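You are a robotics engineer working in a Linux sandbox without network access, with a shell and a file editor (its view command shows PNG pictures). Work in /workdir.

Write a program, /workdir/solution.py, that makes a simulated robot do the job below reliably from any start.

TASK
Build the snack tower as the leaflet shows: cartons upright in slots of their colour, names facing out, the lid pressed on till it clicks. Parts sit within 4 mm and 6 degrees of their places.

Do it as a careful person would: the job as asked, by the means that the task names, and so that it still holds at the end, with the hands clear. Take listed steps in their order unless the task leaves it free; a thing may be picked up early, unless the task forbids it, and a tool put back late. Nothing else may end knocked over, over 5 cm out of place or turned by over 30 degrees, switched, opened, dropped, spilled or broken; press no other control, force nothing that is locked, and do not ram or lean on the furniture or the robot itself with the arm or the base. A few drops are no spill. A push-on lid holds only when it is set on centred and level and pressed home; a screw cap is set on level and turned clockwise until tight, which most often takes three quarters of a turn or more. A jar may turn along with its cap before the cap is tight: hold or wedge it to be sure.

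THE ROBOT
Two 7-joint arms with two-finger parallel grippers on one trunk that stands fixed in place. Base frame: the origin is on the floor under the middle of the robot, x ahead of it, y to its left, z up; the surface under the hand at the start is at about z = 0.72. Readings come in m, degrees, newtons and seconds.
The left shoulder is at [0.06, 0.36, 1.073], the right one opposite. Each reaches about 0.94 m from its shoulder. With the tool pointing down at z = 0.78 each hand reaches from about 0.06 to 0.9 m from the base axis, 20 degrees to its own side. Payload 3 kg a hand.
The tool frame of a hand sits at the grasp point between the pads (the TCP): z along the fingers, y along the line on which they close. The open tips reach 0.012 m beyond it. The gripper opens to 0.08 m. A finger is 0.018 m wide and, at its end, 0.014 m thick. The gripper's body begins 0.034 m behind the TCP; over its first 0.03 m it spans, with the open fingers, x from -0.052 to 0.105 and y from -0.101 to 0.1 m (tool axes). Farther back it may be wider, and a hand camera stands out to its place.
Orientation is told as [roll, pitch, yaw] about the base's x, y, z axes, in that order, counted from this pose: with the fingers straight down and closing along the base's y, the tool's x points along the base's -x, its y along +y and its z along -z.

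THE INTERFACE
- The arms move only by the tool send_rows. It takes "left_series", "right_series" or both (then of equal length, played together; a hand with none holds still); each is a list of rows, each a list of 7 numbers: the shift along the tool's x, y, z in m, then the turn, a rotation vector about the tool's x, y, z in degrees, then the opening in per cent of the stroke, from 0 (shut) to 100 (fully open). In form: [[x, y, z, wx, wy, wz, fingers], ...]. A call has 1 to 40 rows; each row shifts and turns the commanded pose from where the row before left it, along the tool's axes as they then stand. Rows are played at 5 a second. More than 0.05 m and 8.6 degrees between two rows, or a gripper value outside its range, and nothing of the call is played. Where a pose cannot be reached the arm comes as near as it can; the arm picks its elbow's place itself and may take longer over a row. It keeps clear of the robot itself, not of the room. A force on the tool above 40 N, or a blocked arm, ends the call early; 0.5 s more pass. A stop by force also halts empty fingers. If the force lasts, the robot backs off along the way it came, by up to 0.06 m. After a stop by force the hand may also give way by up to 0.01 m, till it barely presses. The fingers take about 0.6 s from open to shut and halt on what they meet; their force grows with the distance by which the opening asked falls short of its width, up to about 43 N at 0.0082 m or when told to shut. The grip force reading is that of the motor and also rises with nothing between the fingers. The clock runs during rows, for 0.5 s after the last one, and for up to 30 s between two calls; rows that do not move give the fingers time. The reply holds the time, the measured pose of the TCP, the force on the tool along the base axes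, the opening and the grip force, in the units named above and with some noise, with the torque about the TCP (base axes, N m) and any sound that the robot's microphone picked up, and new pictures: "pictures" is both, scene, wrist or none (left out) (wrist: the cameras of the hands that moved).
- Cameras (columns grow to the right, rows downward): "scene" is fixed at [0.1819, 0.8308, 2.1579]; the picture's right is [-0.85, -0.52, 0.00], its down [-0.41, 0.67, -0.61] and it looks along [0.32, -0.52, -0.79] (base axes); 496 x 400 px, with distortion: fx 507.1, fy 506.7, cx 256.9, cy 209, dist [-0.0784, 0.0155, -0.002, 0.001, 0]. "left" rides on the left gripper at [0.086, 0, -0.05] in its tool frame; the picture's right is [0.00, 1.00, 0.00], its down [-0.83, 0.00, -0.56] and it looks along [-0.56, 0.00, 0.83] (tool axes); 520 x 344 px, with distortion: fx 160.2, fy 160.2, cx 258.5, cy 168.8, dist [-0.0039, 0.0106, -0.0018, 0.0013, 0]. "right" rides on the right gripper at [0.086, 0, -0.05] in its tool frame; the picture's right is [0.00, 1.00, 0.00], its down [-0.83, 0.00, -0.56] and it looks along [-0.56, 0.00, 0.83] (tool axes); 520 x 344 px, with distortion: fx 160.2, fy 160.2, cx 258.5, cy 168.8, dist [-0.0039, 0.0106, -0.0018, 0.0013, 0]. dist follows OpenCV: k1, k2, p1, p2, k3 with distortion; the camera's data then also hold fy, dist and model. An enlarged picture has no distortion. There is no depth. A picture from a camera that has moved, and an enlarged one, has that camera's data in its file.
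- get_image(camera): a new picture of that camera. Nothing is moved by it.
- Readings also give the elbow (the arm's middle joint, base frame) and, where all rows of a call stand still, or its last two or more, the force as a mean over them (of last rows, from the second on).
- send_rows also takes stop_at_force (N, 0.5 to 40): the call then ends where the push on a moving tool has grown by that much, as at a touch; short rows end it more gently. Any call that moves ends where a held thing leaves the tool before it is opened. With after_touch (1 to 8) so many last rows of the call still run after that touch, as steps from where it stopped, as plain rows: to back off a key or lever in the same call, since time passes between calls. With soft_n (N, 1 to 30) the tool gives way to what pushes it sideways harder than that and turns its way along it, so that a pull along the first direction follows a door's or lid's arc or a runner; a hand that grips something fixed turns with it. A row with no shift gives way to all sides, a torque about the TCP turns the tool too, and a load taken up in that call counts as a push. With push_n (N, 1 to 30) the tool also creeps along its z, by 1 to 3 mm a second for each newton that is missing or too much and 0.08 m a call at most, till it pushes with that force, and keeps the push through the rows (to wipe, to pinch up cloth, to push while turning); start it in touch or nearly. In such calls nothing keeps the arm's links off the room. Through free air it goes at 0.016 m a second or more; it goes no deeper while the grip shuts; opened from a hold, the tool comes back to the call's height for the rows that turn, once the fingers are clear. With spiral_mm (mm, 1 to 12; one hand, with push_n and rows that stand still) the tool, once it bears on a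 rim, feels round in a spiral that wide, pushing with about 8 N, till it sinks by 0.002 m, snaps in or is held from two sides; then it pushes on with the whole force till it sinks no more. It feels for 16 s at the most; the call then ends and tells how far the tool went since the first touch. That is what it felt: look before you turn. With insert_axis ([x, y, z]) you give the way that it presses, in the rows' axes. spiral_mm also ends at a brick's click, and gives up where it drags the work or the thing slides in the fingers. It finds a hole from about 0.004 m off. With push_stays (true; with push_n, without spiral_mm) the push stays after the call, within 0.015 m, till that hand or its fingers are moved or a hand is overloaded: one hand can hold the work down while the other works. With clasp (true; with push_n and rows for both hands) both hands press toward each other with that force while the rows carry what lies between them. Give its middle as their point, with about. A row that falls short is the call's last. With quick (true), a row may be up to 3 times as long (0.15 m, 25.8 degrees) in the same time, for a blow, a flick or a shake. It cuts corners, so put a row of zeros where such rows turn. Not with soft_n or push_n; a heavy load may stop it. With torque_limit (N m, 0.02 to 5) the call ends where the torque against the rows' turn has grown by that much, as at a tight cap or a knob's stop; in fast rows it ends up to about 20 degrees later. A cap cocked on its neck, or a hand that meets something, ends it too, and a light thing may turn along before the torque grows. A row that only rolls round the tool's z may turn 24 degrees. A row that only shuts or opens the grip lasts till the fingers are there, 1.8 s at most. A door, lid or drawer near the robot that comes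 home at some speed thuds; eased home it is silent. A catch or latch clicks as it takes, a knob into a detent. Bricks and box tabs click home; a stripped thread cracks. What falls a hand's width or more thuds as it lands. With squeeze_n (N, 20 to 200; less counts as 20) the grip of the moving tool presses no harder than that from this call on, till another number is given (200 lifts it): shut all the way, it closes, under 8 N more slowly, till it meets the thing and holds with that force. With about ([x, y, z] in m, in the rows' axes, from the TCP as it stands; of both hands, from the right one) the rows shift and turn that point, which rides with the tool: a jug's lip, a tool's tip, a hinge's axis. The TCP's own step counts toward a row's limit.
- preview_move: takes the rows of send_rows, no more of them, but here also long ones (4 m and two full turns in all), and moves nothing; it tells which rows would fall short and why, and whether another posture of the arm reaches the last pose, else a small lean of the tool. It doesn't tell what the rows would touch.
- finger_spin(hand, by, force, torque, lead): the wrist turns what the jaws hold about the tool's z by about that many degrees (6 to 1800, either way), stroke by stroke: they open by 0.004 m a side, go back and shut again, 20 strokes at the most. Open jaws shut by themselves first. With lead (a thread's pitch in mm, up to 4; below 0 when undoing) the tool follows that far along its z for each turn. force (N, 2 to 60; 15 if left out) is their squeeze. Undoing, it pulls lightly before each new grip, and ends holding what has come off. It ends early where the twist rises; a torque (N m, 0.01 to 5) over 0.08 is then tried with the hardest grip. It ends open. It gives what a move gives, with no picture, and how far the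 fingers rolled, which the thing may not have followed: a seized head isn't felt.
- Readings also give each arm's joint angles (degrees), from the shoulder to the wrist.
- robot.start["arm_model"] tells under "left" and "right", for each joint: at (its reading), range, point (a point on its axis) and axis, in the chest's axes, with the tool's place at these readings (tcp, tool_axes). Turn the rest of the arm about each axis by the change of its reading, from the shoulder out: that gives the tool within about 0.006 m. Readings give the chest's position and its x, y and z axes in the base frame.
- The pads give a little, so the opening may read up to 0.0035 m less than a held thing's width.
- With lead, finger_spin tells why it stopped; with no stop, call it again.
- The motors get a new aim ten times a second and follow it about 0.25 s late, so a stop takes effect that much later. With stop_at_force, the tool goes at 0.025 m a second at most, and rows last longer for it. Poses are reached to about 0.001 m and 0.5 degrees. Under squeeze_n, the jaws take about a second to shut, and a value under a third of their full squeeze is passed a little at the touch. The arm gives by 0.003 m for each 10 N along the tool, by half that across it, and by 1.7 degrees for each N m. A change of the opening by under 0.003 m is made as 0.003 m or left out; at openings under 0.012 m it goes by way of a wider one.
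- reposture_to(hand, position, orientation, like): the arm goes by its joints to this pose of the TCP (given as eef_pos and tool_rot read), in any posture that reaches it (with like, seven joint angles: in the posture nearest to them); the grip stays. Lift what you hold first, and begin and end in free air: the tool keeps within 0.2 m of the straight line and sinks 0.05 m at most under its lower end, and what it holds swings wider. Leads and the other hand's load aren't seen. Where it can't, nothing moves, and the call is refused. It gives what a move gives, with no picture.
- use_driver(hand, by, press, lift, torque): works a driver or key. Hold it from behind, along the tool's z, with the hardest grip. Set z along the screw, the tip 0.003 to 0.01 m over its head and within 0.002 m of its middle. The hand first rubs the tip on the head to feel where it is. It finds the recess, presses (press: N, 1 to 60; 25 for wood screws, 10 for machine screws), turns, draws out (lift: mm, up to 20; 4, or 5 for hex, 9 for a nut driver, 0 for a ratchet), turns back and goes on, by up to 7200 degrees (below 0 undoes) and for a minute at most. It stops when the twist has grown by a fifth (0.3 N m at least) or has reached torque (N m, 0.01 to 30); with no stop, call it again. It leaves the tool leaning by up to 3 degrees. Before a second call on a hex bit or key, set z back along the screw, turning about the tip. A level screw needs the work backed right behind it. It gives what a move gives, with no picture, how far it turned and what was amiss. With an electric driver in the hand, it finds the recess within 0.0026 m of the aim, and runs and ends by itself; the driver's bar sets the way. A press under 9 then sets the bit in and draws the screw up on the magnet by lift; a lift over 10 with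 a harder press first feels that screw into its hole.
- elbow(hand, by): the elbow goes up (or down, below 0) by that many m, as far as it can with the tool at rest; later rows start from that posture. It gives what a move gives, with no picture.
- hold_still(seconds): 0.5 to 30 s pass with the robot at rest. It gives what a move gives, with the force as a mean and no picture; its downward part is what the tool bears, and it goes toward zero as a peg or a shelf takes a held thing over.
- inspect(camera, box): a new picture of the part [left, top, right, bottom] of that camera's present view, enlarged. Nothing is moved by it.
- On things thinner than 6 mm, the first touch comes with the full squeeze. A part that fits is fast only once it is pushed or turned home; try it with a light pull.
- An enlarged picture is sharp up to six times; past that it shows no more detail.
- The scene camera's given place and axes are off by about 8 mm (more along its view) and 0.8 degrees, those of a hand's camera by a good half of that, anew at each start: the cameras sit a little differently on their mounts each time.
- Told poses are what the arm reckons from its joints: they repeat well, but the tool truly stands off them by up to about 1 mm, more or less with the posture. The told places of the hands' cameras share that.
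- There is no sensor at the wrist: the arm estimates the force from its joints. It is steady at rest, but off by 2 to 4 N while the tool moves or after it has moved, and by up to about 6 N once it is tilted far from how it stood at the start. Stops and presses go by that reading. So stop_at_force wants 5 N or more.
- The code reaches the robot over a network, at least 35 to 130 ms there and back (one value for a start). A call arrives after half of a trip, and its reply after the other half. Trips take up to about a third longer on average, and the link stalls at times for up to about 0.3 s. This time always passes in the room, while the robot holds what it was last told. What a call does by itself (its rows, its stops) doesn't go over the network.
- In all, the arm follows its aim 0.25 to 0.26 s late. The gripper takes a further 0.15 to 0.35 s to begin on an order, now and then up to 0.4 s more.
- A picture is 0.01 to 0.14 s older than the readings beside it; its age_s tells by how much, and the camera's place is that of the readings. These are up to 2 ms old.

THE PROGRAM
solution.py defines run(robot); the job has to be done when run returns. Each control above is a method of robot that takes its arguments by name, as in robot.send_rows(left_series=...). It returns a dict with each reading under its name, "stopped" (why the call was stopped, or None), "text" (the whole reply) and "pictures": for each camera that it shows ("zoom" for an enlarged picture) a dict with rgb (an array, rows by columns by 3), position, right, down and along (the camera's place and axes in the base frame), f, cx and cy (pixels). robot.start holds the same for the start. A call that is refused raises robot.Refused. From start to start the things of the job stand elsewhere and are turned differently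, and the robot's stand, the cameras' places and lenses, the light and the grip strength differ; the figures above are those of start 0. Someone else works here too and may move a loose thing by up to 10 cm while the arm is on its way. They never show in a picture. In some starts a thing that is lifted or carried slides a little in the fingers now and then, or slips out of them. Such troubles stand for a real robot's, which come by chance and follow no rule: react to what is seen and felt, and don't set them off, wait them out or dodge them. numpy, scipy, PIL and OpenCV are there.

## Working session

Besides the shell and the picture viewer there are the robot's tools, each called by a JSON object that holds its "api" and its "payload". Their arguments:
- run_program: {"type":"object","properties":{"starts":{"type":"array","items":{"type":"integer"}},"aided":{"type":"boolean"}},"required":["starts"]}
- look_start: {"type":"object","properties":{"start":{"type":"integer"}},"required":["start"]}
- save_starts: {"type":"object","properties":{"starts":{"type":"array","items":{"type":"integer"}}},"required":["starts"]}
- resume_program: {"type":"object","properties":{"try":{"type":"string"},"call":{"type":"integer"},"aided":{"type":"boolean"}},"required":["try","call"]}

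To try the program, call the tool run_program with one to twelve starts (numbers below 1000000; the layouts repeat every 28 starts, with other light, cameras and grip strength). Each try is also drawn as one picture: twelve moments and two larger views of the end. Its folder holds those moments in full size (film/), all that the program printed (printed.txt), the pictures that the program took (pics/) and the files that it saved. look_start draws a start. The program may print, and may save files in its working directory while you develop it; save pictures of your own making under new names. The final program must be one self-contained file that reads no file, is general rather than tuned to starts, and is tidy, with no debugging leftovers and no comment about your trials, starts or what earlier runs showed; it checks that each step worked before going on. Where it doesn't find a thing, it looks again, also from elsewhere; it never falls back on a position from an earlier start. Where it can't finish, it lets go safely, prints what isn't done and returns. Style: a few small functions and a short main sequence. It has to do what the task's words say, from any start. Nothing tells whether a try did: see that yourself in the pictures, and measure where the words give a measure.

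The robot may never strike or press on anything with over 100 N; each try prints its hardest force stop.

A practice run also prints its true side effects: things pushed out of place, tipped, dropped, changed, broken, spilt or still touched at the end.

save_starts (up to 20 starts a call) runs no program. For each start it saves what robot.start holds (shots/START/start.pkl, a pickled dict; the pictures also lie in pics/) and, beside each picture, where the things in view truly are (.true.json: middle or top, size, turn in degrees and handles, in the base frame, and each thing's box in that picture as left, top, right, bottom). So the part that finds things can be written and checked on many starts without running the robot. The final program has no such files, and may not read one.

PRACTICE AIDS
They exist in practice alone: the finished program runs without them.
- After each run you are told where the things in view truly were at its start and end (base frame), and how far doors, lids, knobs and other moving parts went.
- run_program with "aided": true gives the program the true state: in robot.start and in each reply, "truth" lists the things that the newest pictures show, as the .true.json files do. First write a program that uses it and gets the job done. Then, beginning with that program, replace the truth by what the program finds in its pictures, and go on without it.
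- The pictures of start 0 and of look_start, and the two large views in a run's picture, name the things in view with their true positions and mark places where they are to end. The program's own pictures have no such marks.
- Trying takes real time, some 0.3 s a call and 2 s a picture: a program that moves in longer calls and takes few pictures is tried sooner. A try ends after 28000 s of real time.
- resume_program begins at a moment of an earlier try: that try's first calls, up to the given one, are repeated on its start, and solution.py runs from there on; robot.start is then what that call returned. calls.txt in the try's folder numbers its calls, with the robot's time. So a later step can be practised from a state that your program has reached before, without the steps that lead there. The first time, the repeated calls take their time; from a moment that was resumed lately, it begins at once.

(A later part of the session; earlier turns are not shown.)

```bash
cd /workdir && cp final_v11.py solution.py && cat src/10_geometry.py src/20_vision.py src/25_find.py
```

```text
"""Builds the snack tower of the leaflet.

The hand cameras find the parts by colour and measure them by their edges. Each part is
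gripped so that both its place on the table and its seat are in reach and clear of the rest,
measured again in the fingers, set in by feel and looked at once more.
"""
from collections import namedtuple
from contextlib import suppress
from copy import copy
from functools import cache
from itertools import permutations, product

import cv2
import numpy as np
from scipy.ndimage import gaussian_filter1d, map_coordinates
from scipy.spatial.transform import Rotation

# ---------------------------------------------------------------- geometry (metres, degrees)

TABLE = 0.72
UP = np.array([0.0, 0.0, 1.0])
DOWN = np.diag([-1.0, 1.0, -1.0, 1.0])


def frame(x=0.0, y=0.0, z=0.0, yaw=0.0, pitch=0.0, roll=0.0):
    pose = np.eye(4)
    pose[:3, :3] = Rotation.from_euler("xyz", [roll, pitch, yaw], degrees=True).as_matrix()
    pose[:3, 3] = x, y, z
    return pose


def nudge(change):
    """The pose of a shift followed by a rotation vector in radians."""
    pose = np.eye(4)
    pose[:3, :3] = Rotation.from_rotvec(change[3:]).as_matrix()
    pose[:3, 3] = change[:3]
    return pose


def change_of(pose):
    return np.r_[pose[:3, 3], Rotation.from_matrix(pose[:3, :3]).as_rotvec()]


def inv(pose):
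    return np.linalg.inv(pose)


def apply(pose, points):
    """Points (n, 3) carried by one pose or by each of a stack of poses."""
    return points @ np.swapaxes(pose[..., :3, :3], -1, -2) + pose[..., None, :3, 3]


def unit(vectors):
    return vectors / np.maximum(np.linalg.norm(vectors, axis=-1, keepdims=True), 1e-12)


def dot(a, b):
    return (a * b).sum(-1, keepdims=True)


def raised(pose, height):
    return frame(z=height) @ pose


def above(poses, height):
    """Tool poses raised as straight as can be without the fingers sweeping sideways."""
    poses = np.array(poses)
    poses[..., :3, 3] += height * unit(UP - poses[..., 2:3, 1] * poses[..., :3, 1])
    return poses


def yaw_of(pose):
    return np.degrees(np.arctan2(pose[1, 0] - pose[0, 1], pose[0, 0] + pose[1, 1]))


def upright(pose, height):
    return frame(*pose[:2, 3], height, yaw_of(pose))


def wrap(angle, period=360):
    return (angle + period / 2) % period - period / 2


def apart(a, b):
    """Distance and angle between two poses."""
    step = inv(a) @ b
    return np.linalg.norm(step[:3, 3]), np.degrees(Rotation.from_matrix(step[:3, :3]).magnitude())


def distance(points, solids):
    """Signed distance of points from the nearest solid; a solid without depth is a cylinder."""
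    nearest = np.ones(points.shape[:-1])
    for pose, (width, depth, bottom, top) in solids:
        x, y, z = np.moveaxis((points - pose[:3, 3]) @ pose[:3, :3], -1, 0)
        out = [np.maximum(bottom - z, z - top)]
        out += [abs(x) - width / 2, abs(y) - depth / 2] if depth else [np.hypot(x, y) - width / 2]
        outside = np.sqrt(sum(np.maximum(d, 0) ** 2 for d in out))
        nearest = np.minimum(nearest, outside + np.minimum(np.maximum.reduce(out), 0))
    return nearest


# ---------------------------------------------------------------- the kit
# A part's frame stands in the middle of its foot; its name, or the tier's bow, faces along -y.

CARTONS = ("yellow", "green", "purple")
BOXES = (*CARTONS, "column")
ROUND = ("small tier", "lid")
CARD = 0.078  # how far the middle of the topper's card is from the tip of its stick
SHAPES = {  # solids as width, depth (None: round), bottom, top
    "large tier": [(0.184, None, 0, 0.022)],
    "yellow": [(0.052, 0.020, 0, 0.088)],
    "green": [(0.052, 0.020, 0, 0.088)],
    "column": [(0.036, 0.036, 0, 0.090), (0.022, 0.022, 0.090, 0.103)],
    "small tier": [(0.124, None, 0, 0.022), (0.026, None, 0.022, 0.078), (0.015, None, 0.078, 0.085)],
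    "purple": [(0.038, 0.016, 0, 0.070)],
    "lid": [(0.108, None, 0, 0.012), (0.024, None, 0.012, 0.036)],
    "topper": [(0.0044, None, 0, 0.050)],
    "stand": [(0.04, 0.04, 0, 0.03)],
    "rack": [(0.28, 0.085, 0, 0.034)],
    "leaflet": [],
}
OFF_CENTRE = {
    "large tier": [(frame(y=-0.1), (0.058, 0.022, 0, 0.022))],
    "rack": [(frame(0.06 * i - 0.004, 0.0225 if i % 2 else -0.0225), shape) for i in range(-2, 3)
             for shape in ((0.008, 0.008, 0, 0.1), (0.007, 0.068, 0.098, 0.254))],
    "topper": [(frame(z=CARD, roll=90), (0.062, None, -0.001, 0.001))],
    "leaflet": [(frame(roll=-36), (0.43, 0.012, 0, 0.335))],
}
LARGE_SLOTS = [frame(yaw=yaw) @ frame(y=-0.065, z=0.006) for yaw in range(0, 360, 60)]
SMALL_SLOTS = [frame(yaw=yaw) @ frame(y=-0.039, z=0.006) for yaw in range(0, 360, 90)]
STEPS = {  # in the leaflet's order: what holds the part, its seats there, how deep it goes in
    "yellow": ("large tier", LARGE_SLOTS[0::2], 0.016),
    "green": ("large tier", LARGE_SLOTS[1::2], 0.016),
    "column": ("large tier", [frame(z=0.006)], 0.016),
    "small tier": ("column", [frame(z=0.090)], 0.013),
    "purple": ("small tier", SMALL_SLOTS, 0.016),
    "lid": ("small tier", [frame(z=0.078)], 0.007),
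    "topper": ("lid", [frame(z=0.0115)], 0.0245),
}
SYMMETRY = {"column": 4, "small tier": 4, "lid": 8, "topper": 2}
GRIPS = {  # height of the grip, width between the pads for each turn of the hand, greatest tilt
    "large tier": (0.023, dict.fromkeys(range(0, 360, 90), 0.0), 20),  # shut fingers in its socket
    "yellow": (0.076, {0: 0.020, 90: 0.052, 180: 0.020, 270: 0.052}, 40),
    "green": (0.076, {0: 0.020, 90: 0.052, 180: 0.020, 270: 0.052}, 40),
    "column": (0.079, dict.fromkeys(range(0, 360, 90), 0.036), 40),
    "small tier": (0.062, dict.fromkeys(range(0, 360, 15), 0.026), 50),
    "purple": (0.059, {0: 0.016, 90: 0.038, 180: 0.016, 270: 0.038}, 40),
    "lid": (0.029, dict.fromkeys(range(0, 360, 15), 0.024), 30),
    "topper": (0.090, {0: 0.002, 180: 0.002}, 40),
}


class Part:
    def __init__(self, kind, pose):
        self.kind, self.pose = kind, pose
        self.seat = None  # the number of its seat once it is in the tower
        self.read = kind not in CARTONS  # whether its print has told which way round it is
        self.tried = []  # the grips of its moves that have not ended well

    def fallen(self):
        return self.pose[2, 2] < 0.9

    def solids(self):
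        return [(self.pose, shape) for shape in SHAPES[self.kind]] + [
            (self.pose @ pose, shape) for pose, shape in OFF_CENTRE.get(self.kind, [])]


def solids_of(parts, *but):
    return [solid for part in parts if part not in but for solid in part.solids()]


# ---------------------------------------------------------------- seeing

ON_TABLE = np.array([0.01, 0.01, 0, 0, 0, 0.2])  # how far a fit may shift (m) and turn (rad) a pose
LEANING = np.array([0.005, 0.005, 0, 0.015, 0.015, 0.2])
TUMBLED = np.array([0.008, 0.008, 0.008, 0.15, 0.15, 0.15])
MOUNT = np.array([0.005, 0.005, 0.01, 0.008, 0.008, 0.008])
PRINTED_FRAMES = {  # slots in a tier, the distances of their frames' edges from its middle, half their width
    "large tier": (6, (0.0486, 0.0516, 0.0786, 0.0854), 0.0315),
    "small tier": (4, (0.0246, 0.0276, 0.0505, 0.0576), 0.0245),
}


def hidden(eye, points, solids, skin=0.0004):
    """Whether a solid lies between the eye and each of the points."""
    covered = np.zeros(points.shape[:-1], bool)
    for pose, (width, depth, bottom, top) in solids:
        start, way = (eye - pose[:3, 3]) @ pose[:3, :3], (points - eye) @ pose[:3, :3] + 1e-12
        half = np.array([width, depth or width]) / 2 - skin
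        low, high = (np.r_[-half, bottom + skin] - start) / way, (np.r_[half, top - skin] - start) / way
        enter, leave = np.minimum(low, high).max(-1), np.maximum(low, high).min(-1)
        if not depth:
            a, b = (way[..., :2] ** 2).sum(-1), way[..., :2] @ start[:2]
            root = np.sqrt(np.maximum(b ** 2 - a * (start[:2] @ start[:2] - half[0] ** 2), 0))
            enter, leave = np.maximum(enter, (-b - root) / a), np.minimum(leave, (-b + root) / a)
        covered |= (enter < leave) & (enter < 1) & (leave > 0)
    return covered


class View:
    """An undistorted picture of a hand's camera."""

    def __init__(self, arm, picture, tool, gap):
        self.arm, self.rgb = arm, picture["rgb"].astype(np.float32)
        self.focal, self.middle = picture["f"], np.array([picture["cx"], picture["cy"]])
        self.told = frame(*picture["position"])
        self.told[:3, :3] = Rotation.from_matrix(
            np.column_stack([picture[axis] for axis in ("right", "down", "along")])).as_matrix()
        self.masks = {}
        self.hand = [(tool, (0.066, 0.21, -0.1, -0.031))] + [
            (tool @ frame(y=side * (gap / 2 + out)), shape) for side in (-1, 1) for out, shape in FINGER_BLOCKS]

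    def camera(self):
        return self.told @ self.arm.mount

    def project(self, points):
        local = apply(inv(self.camera()), points)
        return local[..., :2] / np.maximum(local[..., 2:], 1e-4) * self.focal + self.middle

    def shows(self, points, solids=()):
        pixels = self.project(points)
        inside = ((pixels > 2) & (pixels < np.array(self.rgb.shape[1::-1]) - 3)).all(-1)
        return inside & ~hidden(self.camera()[:3, 3], points, [*self.hand, *solids])

    def sample(self, pixels, image=None):
        image = self.rgb if image is None else image
        flat = pixels.reshape(len(pixels), -1, 2).astype(np.float32)
        values = cv2.remap(image, flat, None, cv2.INTER_LINEAR, borderMode=cv2.BORDER_REPLICATE)
        return values.reshape(pixels.shape[:-1] + image.shape[2:])

    def mask(self, colour):
        """Where the picture has this colour, judged against the grey of the table."""
        if colour not in self.masks:
            balanced = cv2.GaussianBlur(self.rgb / np.float32(self.arm.grey), (0, 0), 0.6)
            hsv = cv2.cvtColor(balanced, cv2.COLOR_RGB2HSV)
            self.masks[colour] = np.float32(cv2.inRange(hsv, *COLOURS[colour]) > 0)
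        return self.masks[colour]


COLOURS = {  # least and greatest hue, saturation and brightness
    "yellow": ((36, 0.35, 0.5), (75, 1, 9)), "green": ((115, 0.14, 0.2), (165, 1, 9)),
    "purple": ((245, 0.17, 0.25), (295, 1, 9)), "pink": ((320, 0.26, 0.6), (355, 1, 9)),
    "white": ((0, 0, 1.35), (360, 0.2, 9)), "wood": ((10, 0.25, 0.4), (38, 1, 9)),
    "vivid": ((0, 0.15, 0), (360, 1, 9)),
}
FINGER_BLOCKS = [(0.008, (0.021, 0.017, -0.012, 0.013)), (0.016, (0.026, 0.028, -0.024, -0.006)),
                 (0.026, (0.026, 0.034, -0.034, -0.018))]


def line(start, end, spacing=0.004):
    """Samples of an edge: pairs of points close behind each other."""
    start, way = np.array(start, float), np.subtract(end, start)
    count = max(int(np.linalg.norm(way) / spacing), 2)
    return start + ((np.arange(count) + 0.5)[:, None, None] / count + [[0], [0.001]]) * way


def ring(radius, height):
    angles = np.linspace(0, 2 * np.pi, int(radius * 900) + 16, endpoint=False)[:, None] + [0, 0.001]
    return np.stack([radius * np.cos(angles), radius * np.sin(angles), np.full_like(angles, height)], -1)


def white_edges(kind):
    """Borders of the white tops, each running with the white on its left."""
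    if kind not in ("large tier", *ROUND):
        return []
    width, _, _, top = SHAPES[kind][0]
    count, radii, half = PRINTED_FRAMES.get(kind, (0, (0, 0), 0))
    lines = [line((-x, -r, top), (x, -r, top), 0.006) for r, x in zip(radii, 0.85 * half * np.array([1, -1, 1, -1]))]
    lines += [line((half, 0.001 - radii[-1], top), (half, -radii[-2], top))[:, ::-1],
              line((-half, 0.001 - radii[-1], top), (-half, -radii[-2], top))]
    return [ring(width / 2, top)] + [apply(frame(yaw=360 * i / count), edge) for i in range(count) for edge in lines]


def outline(part, eye=np.ones(3)):
    """Samples of a part's edges in its frame, for an eye at that place, and which border on white."""
    edges = white_edges(part.kind)
    white = sum(map(len, edges))
    if part.kind == "topper":
        tip = nudge(np.r_[0, 0, 0.0022, np.cross(UP, unit(eye * [1, 1, 0])) * np.arccos(unit(eye)[2])])
        edges = [apply(frame(y=np.sign(eye[1]) * 0.0007, z=CARD, roll=90), ring(0.0287, 0)),
                 apply(tip, ring(0.0022, 0))]
    for width, depth, bottom, top in SHAPES[part.kind]:
        if depth:
            corners = np.array([(1, 1), (1, -1), (-1, -1), (-1, 1)]) * [width / 2, depth / 2]
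            for a, b in zip(corners, np.roll(corners, 1, 0)):
                edges += [line((*a, top), (*b, top), 0.003), line((*a, bottom), (*b, bottom), 0.004)]
        else:
            spread = np.arccos(min(width / 2 / np.hypot(*eye[:2]), 1))
            angles = np.arctan2(eye[1], eye[0]) + np.array([-spread, spread])
            corners = width / 2 * np.column_stack([np.cos(angles), np.sin(angles)])
            edges += [ring(width / 2, top)] * (0.01 < width < 0.1)
        edges += [line((*corner, bottom), (*corner, top), 0.006) for corner in corners]
    samples = np.concatenate(edges)
    return samples, np.arange(len(samples)) < white


def nearest_edges(view, samples, white, scope):
    """For each sample: its normal in the picture, and how far along it the likeliest edge lies."""
    pixels = view.project(samples)
    along = unit(pixels[:, 1] - pixels[:, 0])
    normal = along[:, ::-1] * [1, -1]
    steps = np.arange(-1, 1.001, 1 / (int(5 * scope.max()) + 6)) * (2.5 * scope.max() + 3)
    pitch = steps[1] - steps[0]
    colours = np.log(60 + view.sample(pixels[:, None, None, 0] + steps[:, None, None] * normal[:, None, None]
                                      + np.array([[-1.2], [0], [1.2]]) * along[:, None, None]).mean(2))
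    slope, whiter = [gaussian_filter1d(c, 0.7 / pitch, axis=1, order=1) / pitch for c in (colours, colours.min(2))]
    slope = np.where(white[:, None], 1.5 * whiter, np.linalg.norm(slope, axis=2))
    before, here, after = slope[:, :-2], slope[:, 1:-1], slope[:, 2:]
    shift = steps[1:-1] + pitch / 2 * (before - after) / np.minimum(before - 2 * here + after, -1e-9)
    score = (here >= before) * (here >= after) * np.sqrt(np.maximum(here - 0.018, 0))
    score = score * np.exp(-0.5 * (steps[1:-1] / scope[:, None]) ** 2)
    best = np.arange(len(samples)), score.argmax(1)
    return normal, np.where(score[best] > 0.003, shift[best], 99)


def fit(views, part, others, slack=ON_TABLE, scope=0.003, pivot=None, arms=(), give=0.0):
    """Moves the part about the pivot, and these arms' cameras, till its outline lies on the pictures' edges.

    The part may be squeezed by about `give` a side along the pivot's y.
    Returns the share of the outline that was found; NaN where too little of it is in view.
    """
    pivot = frame(*part.pose[:3, 3]) if pivot is None else pivot
    offset, mounts = inv(pivot) @ part.pose, [arm.mount for arm in arms]
    slack = np.concatenate([slack] + [MOUNT] * len(arms) + [[give]])
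    change, share = np.zeros(len(slack)), 0
    for scope in np.r_[np.geomspace(scope, 0.0005, 7), 0.0004]:
        rows, misses, scales = [], [], []
< truncated lines 328-363 >
....arange(-0.72, 0.52, CELL), [TABLE],
                            indexing="ij"), -1)[:, :, 0]


def patch(width, depth, y=0.0, yaws=(0,)):
    return [(frame(yaw=yaw) @ frame(y=y), (width, depth, -1, 1)) for yaw in yaws]


MARKS = {  # how many there are, the turns to try, and patches of colour with their heights
    "large tier": (1, range(0, 120, 5), [("white", 0.022, patch(0.184, None)),
                                         ("yellow", 0.022, patch(0.06, 0.008, -0.082, (0, 120, 240))),
                                         ("green", 0.022, patch(0.06, 0.008, -0.082, (60, 180, 300)))]),
    "leaflet": (1, range(-120, -59, 2), [("white", 0.003, patch(0.41, 0.03, 0.012))]),
    "rack": (1, range(-20, 21, 2), [("wood", 0.034, patch(0.28, 0.085))]),
    "small tier": (1, range(0, 90, 5), [("white", 0.022, patch(0.124, None)),
                                        ("purple", 0.022, patch(0.047, 0.008, -0.054, (0, 90, 180, 270)))]),
    "lid": (1, [0], [("white", 0.012, patch(0.108, None)), ("yellow", 0.03, patch(0.024, None))]),
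    "yellow": (3, range(0, 180, 6), [("yellow", 0.088, patch(0.052, 0.020))]),
    "column": (1, range(0, 90, 6), [("yellow", 0.085, patch(0.036, 0.036)), ("yellow", 0.102, patch(0.022, 0.022))]),
    "green": (3, range(0, 180, 6), [("green", 0.088, patch(0.052, 0.020))]),
    "purple": (4, range(0, 180, 6), [("purple", 0.070, patch(0.038, 0.016))]),
    "topper": (1, range(-180, 0, 6), [("pink", 0.084, patch(0.056, 0.007))]),
}
BOX_LEANS = (0, 0), (15, 0), (35, 0), (10, 30), (10, -30)  # slopes along a fallen box and across it
TOPPER_LEANS = (0.002, 0), (0.02, 13), (0.012, -18)  # the height of the fallen topper's card, and its slope
STICK = np.outer(np.linspace(0.004, 0.044, 11), UP)
CARD_FACE = apply(frame(z=CARD, roll=90), ring(0.02, 0)[:, 0])
LEAST_SCORE = {"large tier": 0.05, "small tier": 0.12, "lid": 0.2, "column": 0.25}


def colour_of(kind):
    return MARKS[kind][2][0][0]


def table_grey(views):
    middle = AREA[80:180:3, 140:300:3]
    return np.median(np.vstack([view.sample(view.project(middle))[view.shows(middle)] for view in views]), 0)


def votes(views, colour, height, solids):
    """For each cell of the table at this height: how well the views agree that it has the colour."""
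    points = AREA + height * UP
    yes, count = 0, 0.6
    for view in views:
        seen = cv2.resize(np.float32(view.shows(points[1::3, 1::3], solids)), points.shape[1::-1])
        yes, count = yes + seen * view.sample(view.project(points), view.mask(colour)), count + seen
    return (yes / count) ** 2


def stencil(patches, yaw, open_back):
    """Weights that add up the inside of the patches and take off their surroundings."""
    reach = int(max(np.hypot(*pose[:2, 3]) + np.hypot(w, d or 0) / 2 for pose, (w, d, _, _) in patches) / CELL) + 5
    steps = np.arange(-reach, reach + 1) * CELL
    cells = apply(frame(yaw=-yaw), np.stack(np.meshgrid(steps, steps, [0], indexing="ij"), -1)[:, :, 0])
    gap = distance(cells, patches)
    inside = np.clip(0.5 - gap / CELL, 0, 1)
    around = (gap > 0.002) & (gap < 0.011) & (cells[..., 1] < (0.02 if open_back else 1))
    return np.float32(inside / inside.sum() - around / around.sum())


def candidates(views, kind, count, known, yaws, marks, region=True):
    """The likeliest places in the region of things with these marks, away from the known solids, with their scores."""
    scores = np.zeros((len(yaws), *AREA.shape[:2]))
    for colour, height, patches in marks:
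        agreed = votes(views, colour, height, known)
        scores += [cv2.filter2D(agreed, -1, stencil(patches, yaw, kind == "leaflet") / len(marks)) for yaw in yaws]
    best = scores.max(0) * region * (distance(AREA + 0.015 * UP, known) > 0.007)
    if kind == "leaflet":  # it stands behind the parts
        best *= AREA[..., 0] > np.mean([pose[0, 3] for pose, _ in known])
    for _ in range(count):
        cell = np.unravel_index(best.argmax(), best.shape)
        part = Part(kind, frame(*AREA[cell], yaws[scores[:, cell[0], cell[1]].argmax()]))
        yield part, best[cell]
        best = best * (distance(AREA + 0.015 * UP, part.solids()) > 0.012)


def coloured(views, points, colour, solids):
    """How much of what the views show of these points has the colour; NaN if they show too little."""
    values = np.concatenate([view.sample(view.project(points), view.mask(colour))[view.shows(points, solids)]
                             for view in views])
    return values.mean() if len(values) > 5 else np.nan


def match(views, part, others, slack=ON_TABLE, scope=0.003):
    """Fits a part, and tells how well its edges, and the colours of a box or the topper, bear the result out."""
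    share, spots = fit(views, part, others, slack, scope), []
    if part.kind in CARTONS or part.kind in BOXES and part.seat is None:
        width, depth, _, height = SHAPES[part.kind][0]
        plain, enough = product(np.linspace(-0.42, 0.42, 7), np.linspace(-0.35, 0.35, 4), [1]), 0.4
        if part.fallen():
            plain, enough = product(np.linspace(-0.5, 0.5, 6), (-0.2, 0.2), np.linspace(0, 1, 8)), 0.2
        spots = [(np.array(list(plain)) * [width, depth, height], colour_of(part.kind), enough)]
        others = others + part.solids()
    elif part.kind == "topper":
        spots = [(CARD_FACE, "pink", 0.3), (STICK, "vivid", 0.7)] if part.fallen() else [(CARD_FACE, "pink", 0.3)]
    for points, colour, enough in spots:
        share *= np.fmin(coloured(views, apply(part.pose, points), colour, others) / enough, 1)
    return share


def best_nearby(views, carton, others):
    """The best share and pose of fits that begin around a carton: its long edges and print also fit some way off."""
    if carton.fallen():
        starts = [frame(x, y) @ carton.pose for x, y in product(np.arange(-3, 4) * 0.007, repeat=2)]
    else:
        starts = [carton.pose @ frame(x=x / 100) for x in (-3, -2, -1, 1, 2, 3)]
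    twins = [Part(carton.kind, start) for start in starts]
    return max(((np.fmax(match(views, twin, others), 0), twin.pose) for twin in twins), key=lambda result: result[0])


def find(views, kind, count, known, least=0.52, region=True):
    """Up to so many standing things of a kind: those that colours and edges bear out best."""
    merits = {}
    for part, score in candidates(views, kind, count + 2, known, *MARKS[kind][1:], region):
        part.pose = raised(part.pose, 0.006 * (kind == "topper"))
        if score > LEAST_SCORE.get(kind, 0.3):
            share = 1 if kind == "leaflet" else match(views, part, known + solids_of(merits), scope=0.004)
            if share > least:
                merits[part] = share + score
    return sorted(merits, key=merits.get, reverse=True)[:count]


def rests(kind):
    """The ways in which a part may lie: its turn about its axis, the patch that it covers, and how high that is."""
    width, depth, _, height = SHAPES[kind][0]
    if kind == "topper":
        return [(0, patch(width, height), width)]
    return [(0, patch(width, height), depth), (90, patch(depth, height), width)]


def laid(kind, place, turn, lean=0):
    """The pose of a part that lies, or leans, on the table with its middle over the place."""
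    width, depth, _, height = SHAPES[kind][0]
    tilt = frame(roll=90 - lean) @ frame(yaw=turn)
    return place @ raised(tilt, abs(tilt[2, :3]) @ [width, depth or width, height] / 2) @ frame(z=-height / 2)


def settled(box):
    """The pose in which a fallen box comes to lie once nothing props it up."""
    half = np.array(SHAPES[box.kind][0][:2]) / 2
    face = np.argmax(abs(box.pose[2, :2]) / half)
    normal = box.pose[:3, face] * np.sign(box.pose[2, face])
    level = unit(np.cross(normal, UP)) * np.arccos(min(normal[2], 1))
    return nudge(np.r_[box.pose[:2, 3], TABLE + half[face], level]) @ frame(*-box.pose[:3, 3]) @ box.pose


def lying_poses(views, kind, known, region):
    """Rough poses of a box that lies flat, or nearly so, where the views show colour close over the table."""
    for turn, covered, top in rests(kind):
        marks = [(colour, 0.8 * top, covered) for colour in (colour_of(kind), "white", "vivid")]
        spots = [spot.pose for spot, score in candidates(views, kind, 3, known, range(0, 180, 10), marks, region)
                 if score > 0.05]
        for spot, (lean, roll), yaw in product(spots, BOX_LEANS, (-10, 0, 10, 170, 180, 190)):
            yield laid(kind, spot @ frame(yaw=yaw), turn + roll, lean)


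def propped_poses(views, kind, known, region):
    """Rough poses of a steeply leaning box: those that best fill the space where the views agree on its colour."""
    width, depth, _, height = SHAPES[kind][0]
    filled = np.stack([votes(views, colour_of(kind), 3 * CELL * level, known) for level in range(13)], -1)
    slants = np.array([laid(kind, frame(yaw=yaw), turn, lean)
                       for yaw, turn, lean in product(range(0, 360, 15), range(0, 180, 30), range(20, 81, 10))])
    faces = np.array(list(product(np.linspace(-0.5, 0.5, 4), (-0.5, 0.5), np.linspace(-0.5, 0.5, 6))))
    shells = np.array([apply(slants, faces * (np.array([width, depth, height]) + more) + height / 2 * UP)
                       for more in (-0.006, 0.016)])
    marks = [(colour_of(kind), level * height, patch(0.7 * width, None)) for level in (0.4, 0.55)]
    for spot, _ in candidates(views, kind, 3, known, [0], marks, region):
        places = np.array([spot.pose @ frame(x, y) for x, y in product(np.arange(-5, 6) * 0.005, repeat=2)])
        scores = np.array([[1, -0.5] @ map_coordinates(
            filled, np.moveaxis((shells + place[:3, 3] - AREA[0, 0]) / [CELL, CELL, 3 * CELL], -1, 0), order=1
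        ).mean(-1) for place in places])
        yield from (places[scores.argmax(0)] @ slants)[np.argsort(-scores.max(0))[:12]]


def find_fallen(views, kind, known, region, least):
    """A list of the one lying or leaning box of a kind that the views bear out best."""
    best, found, middle = least, [], frame(z=SHAPES[kind][0][3] / 2)
    for pose in [*lying_poses(views, kind, known, region), *propped_poses(views, kind, known, region)]:
        part, leans = Part(kind, pose), pose[2, 2] > 0.1
        slack = TUMBLED if leans else ON_TABLE
        if fit(views, part, known, slack, 0.01, frame(*(pose @ middle)[:3, 3])) > 0.75 * best:
            share = match(views, part, known, slack) - 0.05 * leans
            lowest, centre = apply(part.pose, outline(part)[0])[..., 2].min(), (part.pose @ middle)[:3, 3]
            if share > best and part.pose[2, 2] < 0.99 and lowest > TABLE - 0.004 and distance(centre, known) > 0:
                best, found = share, [part]
    return found


def find_fallen_topper(views, known, region):
    """A list of the lying or leaning topper: its card is found by colour, the way of its stick by edges."""
    best, found = 0.55, []
    marks = [("pink", 0.004, patch(0.054, None))]
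    spots = [spot.pose for spot, score in candidates(views, "topper", 2, known, [0], marks, region) if score > 0.1]
    for spot, (rise, lean), yaw in product(spots, TOPPER_LEANS, range(0, 360, 10)):
        part = Part("topper", spot @ frame(z=rise, yaw=yaw, roll=90 - lean) @ frame(z=-CARD))
        if coloured(views, apply(part.pose, STICK), "vivid", known) > 0.15:
            if (share := match(views, part, known, TUMBLED if lean else ON_TABLE, 0.005) - 0.05 * (lean != 0)) > best:
                best, found = share, [part]
    return found


def complete(views, parts, least=0.52, region=True):
    """Adds the things that the list lacks as far as the views show them; names the kinds still missing."""
    missing = []
    for kind, (count, _, _) in MARKS.items():
        if lacking := count - sum(part.kind == kind for part in parts):
            found = find(views, kind, lacking, solids_of(parts), least, region)
            parts += found
            missing += [kind] * (lacking - len(found))
    return missing


def face_bow(views, tier, others):
    """Turns the large tier's frame to the one of its yellow slots that has the bow."""
    bow = np.array([(x, -0.099, z) for x in (-0.02, -0.012, 0, 0.012, 0.02) for z in (0.008, 0.012, 0.016)])
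    solids = others + tier.solids()[:1]
    tier.pose = max((tier.pose @ frame(yaw=yaw) for yaw in (0, 120, 240)),
                    key=lambda pose: np.fmax(coloured(views, apply(pose, bow), "purple", solids), 0))


NAME_SIDE = {  # a colour channel, a spot that is lighter on the name's side than a second one, an offset
    "yellow": (0, (0.15, 0.32, 0.70, 0.80), (0.50, 0.62, 0.38, 0.68), 0.0),
    "green": (0, (0.60, 0.85, 0.62, 0.82), (0.12, 0.20, 0.37, 0.46), 0.1),
    "purple": (1, (0.17, 0.37, 0.70, 0.80), (0.15, 0.40, 0.39, 0.48), 0.14),
}
TOP_END = {  # the like for either side when it is the right way up
    "yellow": (2, (0.12, 0.25, 0.17, 0.23), (0.75, 0.88, 0.77, 0.83), 0.0),
    "green": (0, (0.28, 0.38, 0.445, 0.48), (0.62, 0.72, 0.52, 0.555), 0.0),
    "purple": (1, (0.1, 0.32, 0.41, 0.445), (0.68, 0.9, 0.555, 0.59), 0.0),
}
BARCODE = (1, (0.17, 0.40, 0.57, 0.65), (0.17, 0.40, 0.72, 0.81), 0.0)  # all that shows well on purple's pale back


def contrasts(views, part, solids, channel, first, second, offset):
    """For a carton's front and back: how surely the views show the first spot lighter than the second."""
    width, depth, _, height = SHAPES[part.kind][0]
    spots = np.array([[((u - 0.5) * width, -depth / 2, (1 - v) * height) for u in np.linspace(*spot[:2], 6)
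                       for v in np.linspace(*spot[2:], 4)] for spot in (first, second)])
    corners = np.array([[0, -depth / 2, height], [width, -depth / 2, height], [0, -depth / 2, 0]])
    evidence = np.zeros(2)
    for view, back in product(views, (0, 1)):
        pose = part.pose @ frame(yaw=180 * back)
        if view.shows(apply(pose, spots), solids).all():
            light, dark = np.log(view.sample(view.project(apply(pose, spots)))[..., channel].mean(1) + 18)
            area = abs(np.linalg.det(np.diff(view.project(apply(pose, corners)), axis=0)))
            evidence[back] += np.clip(light - dark + offset, -0.4, 0.4) * np.clip(area / 400 - 0.25, 0, 2)
    return evidence


def read_print(views, part, solids):
    """Turns a carton's frame toward its name, or a fallen one's toward its top; tells whether that is known."""
    if part.fallen():
        evidence = contrasts(views, part, solids, *TOP_END[part.kind]).sum()
        flip = frame(z=SHAPES[part.kind][0][3], pitch=180)
        if part.kind == "purple":
            bars = [contrasts(views, Part(part.kind, pose), solids, *BARCODE) for pose in (part.pose, part.pose @ flip)]
            evidence += np.maximum(bars, 0).sum(1) @ [3, -3]
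    else:
        evidence = contrasts(views, part, solids, *NAME_SIDE[part.kind]) @ [1, -1]
        flip = frame(yaw=180)
    if abs(evidence) > (0.6 if part.read else 0.3):
        part.pose, part.read = part.pose @ flip if evidence < 0 else part.pose, True
    return part.read
```

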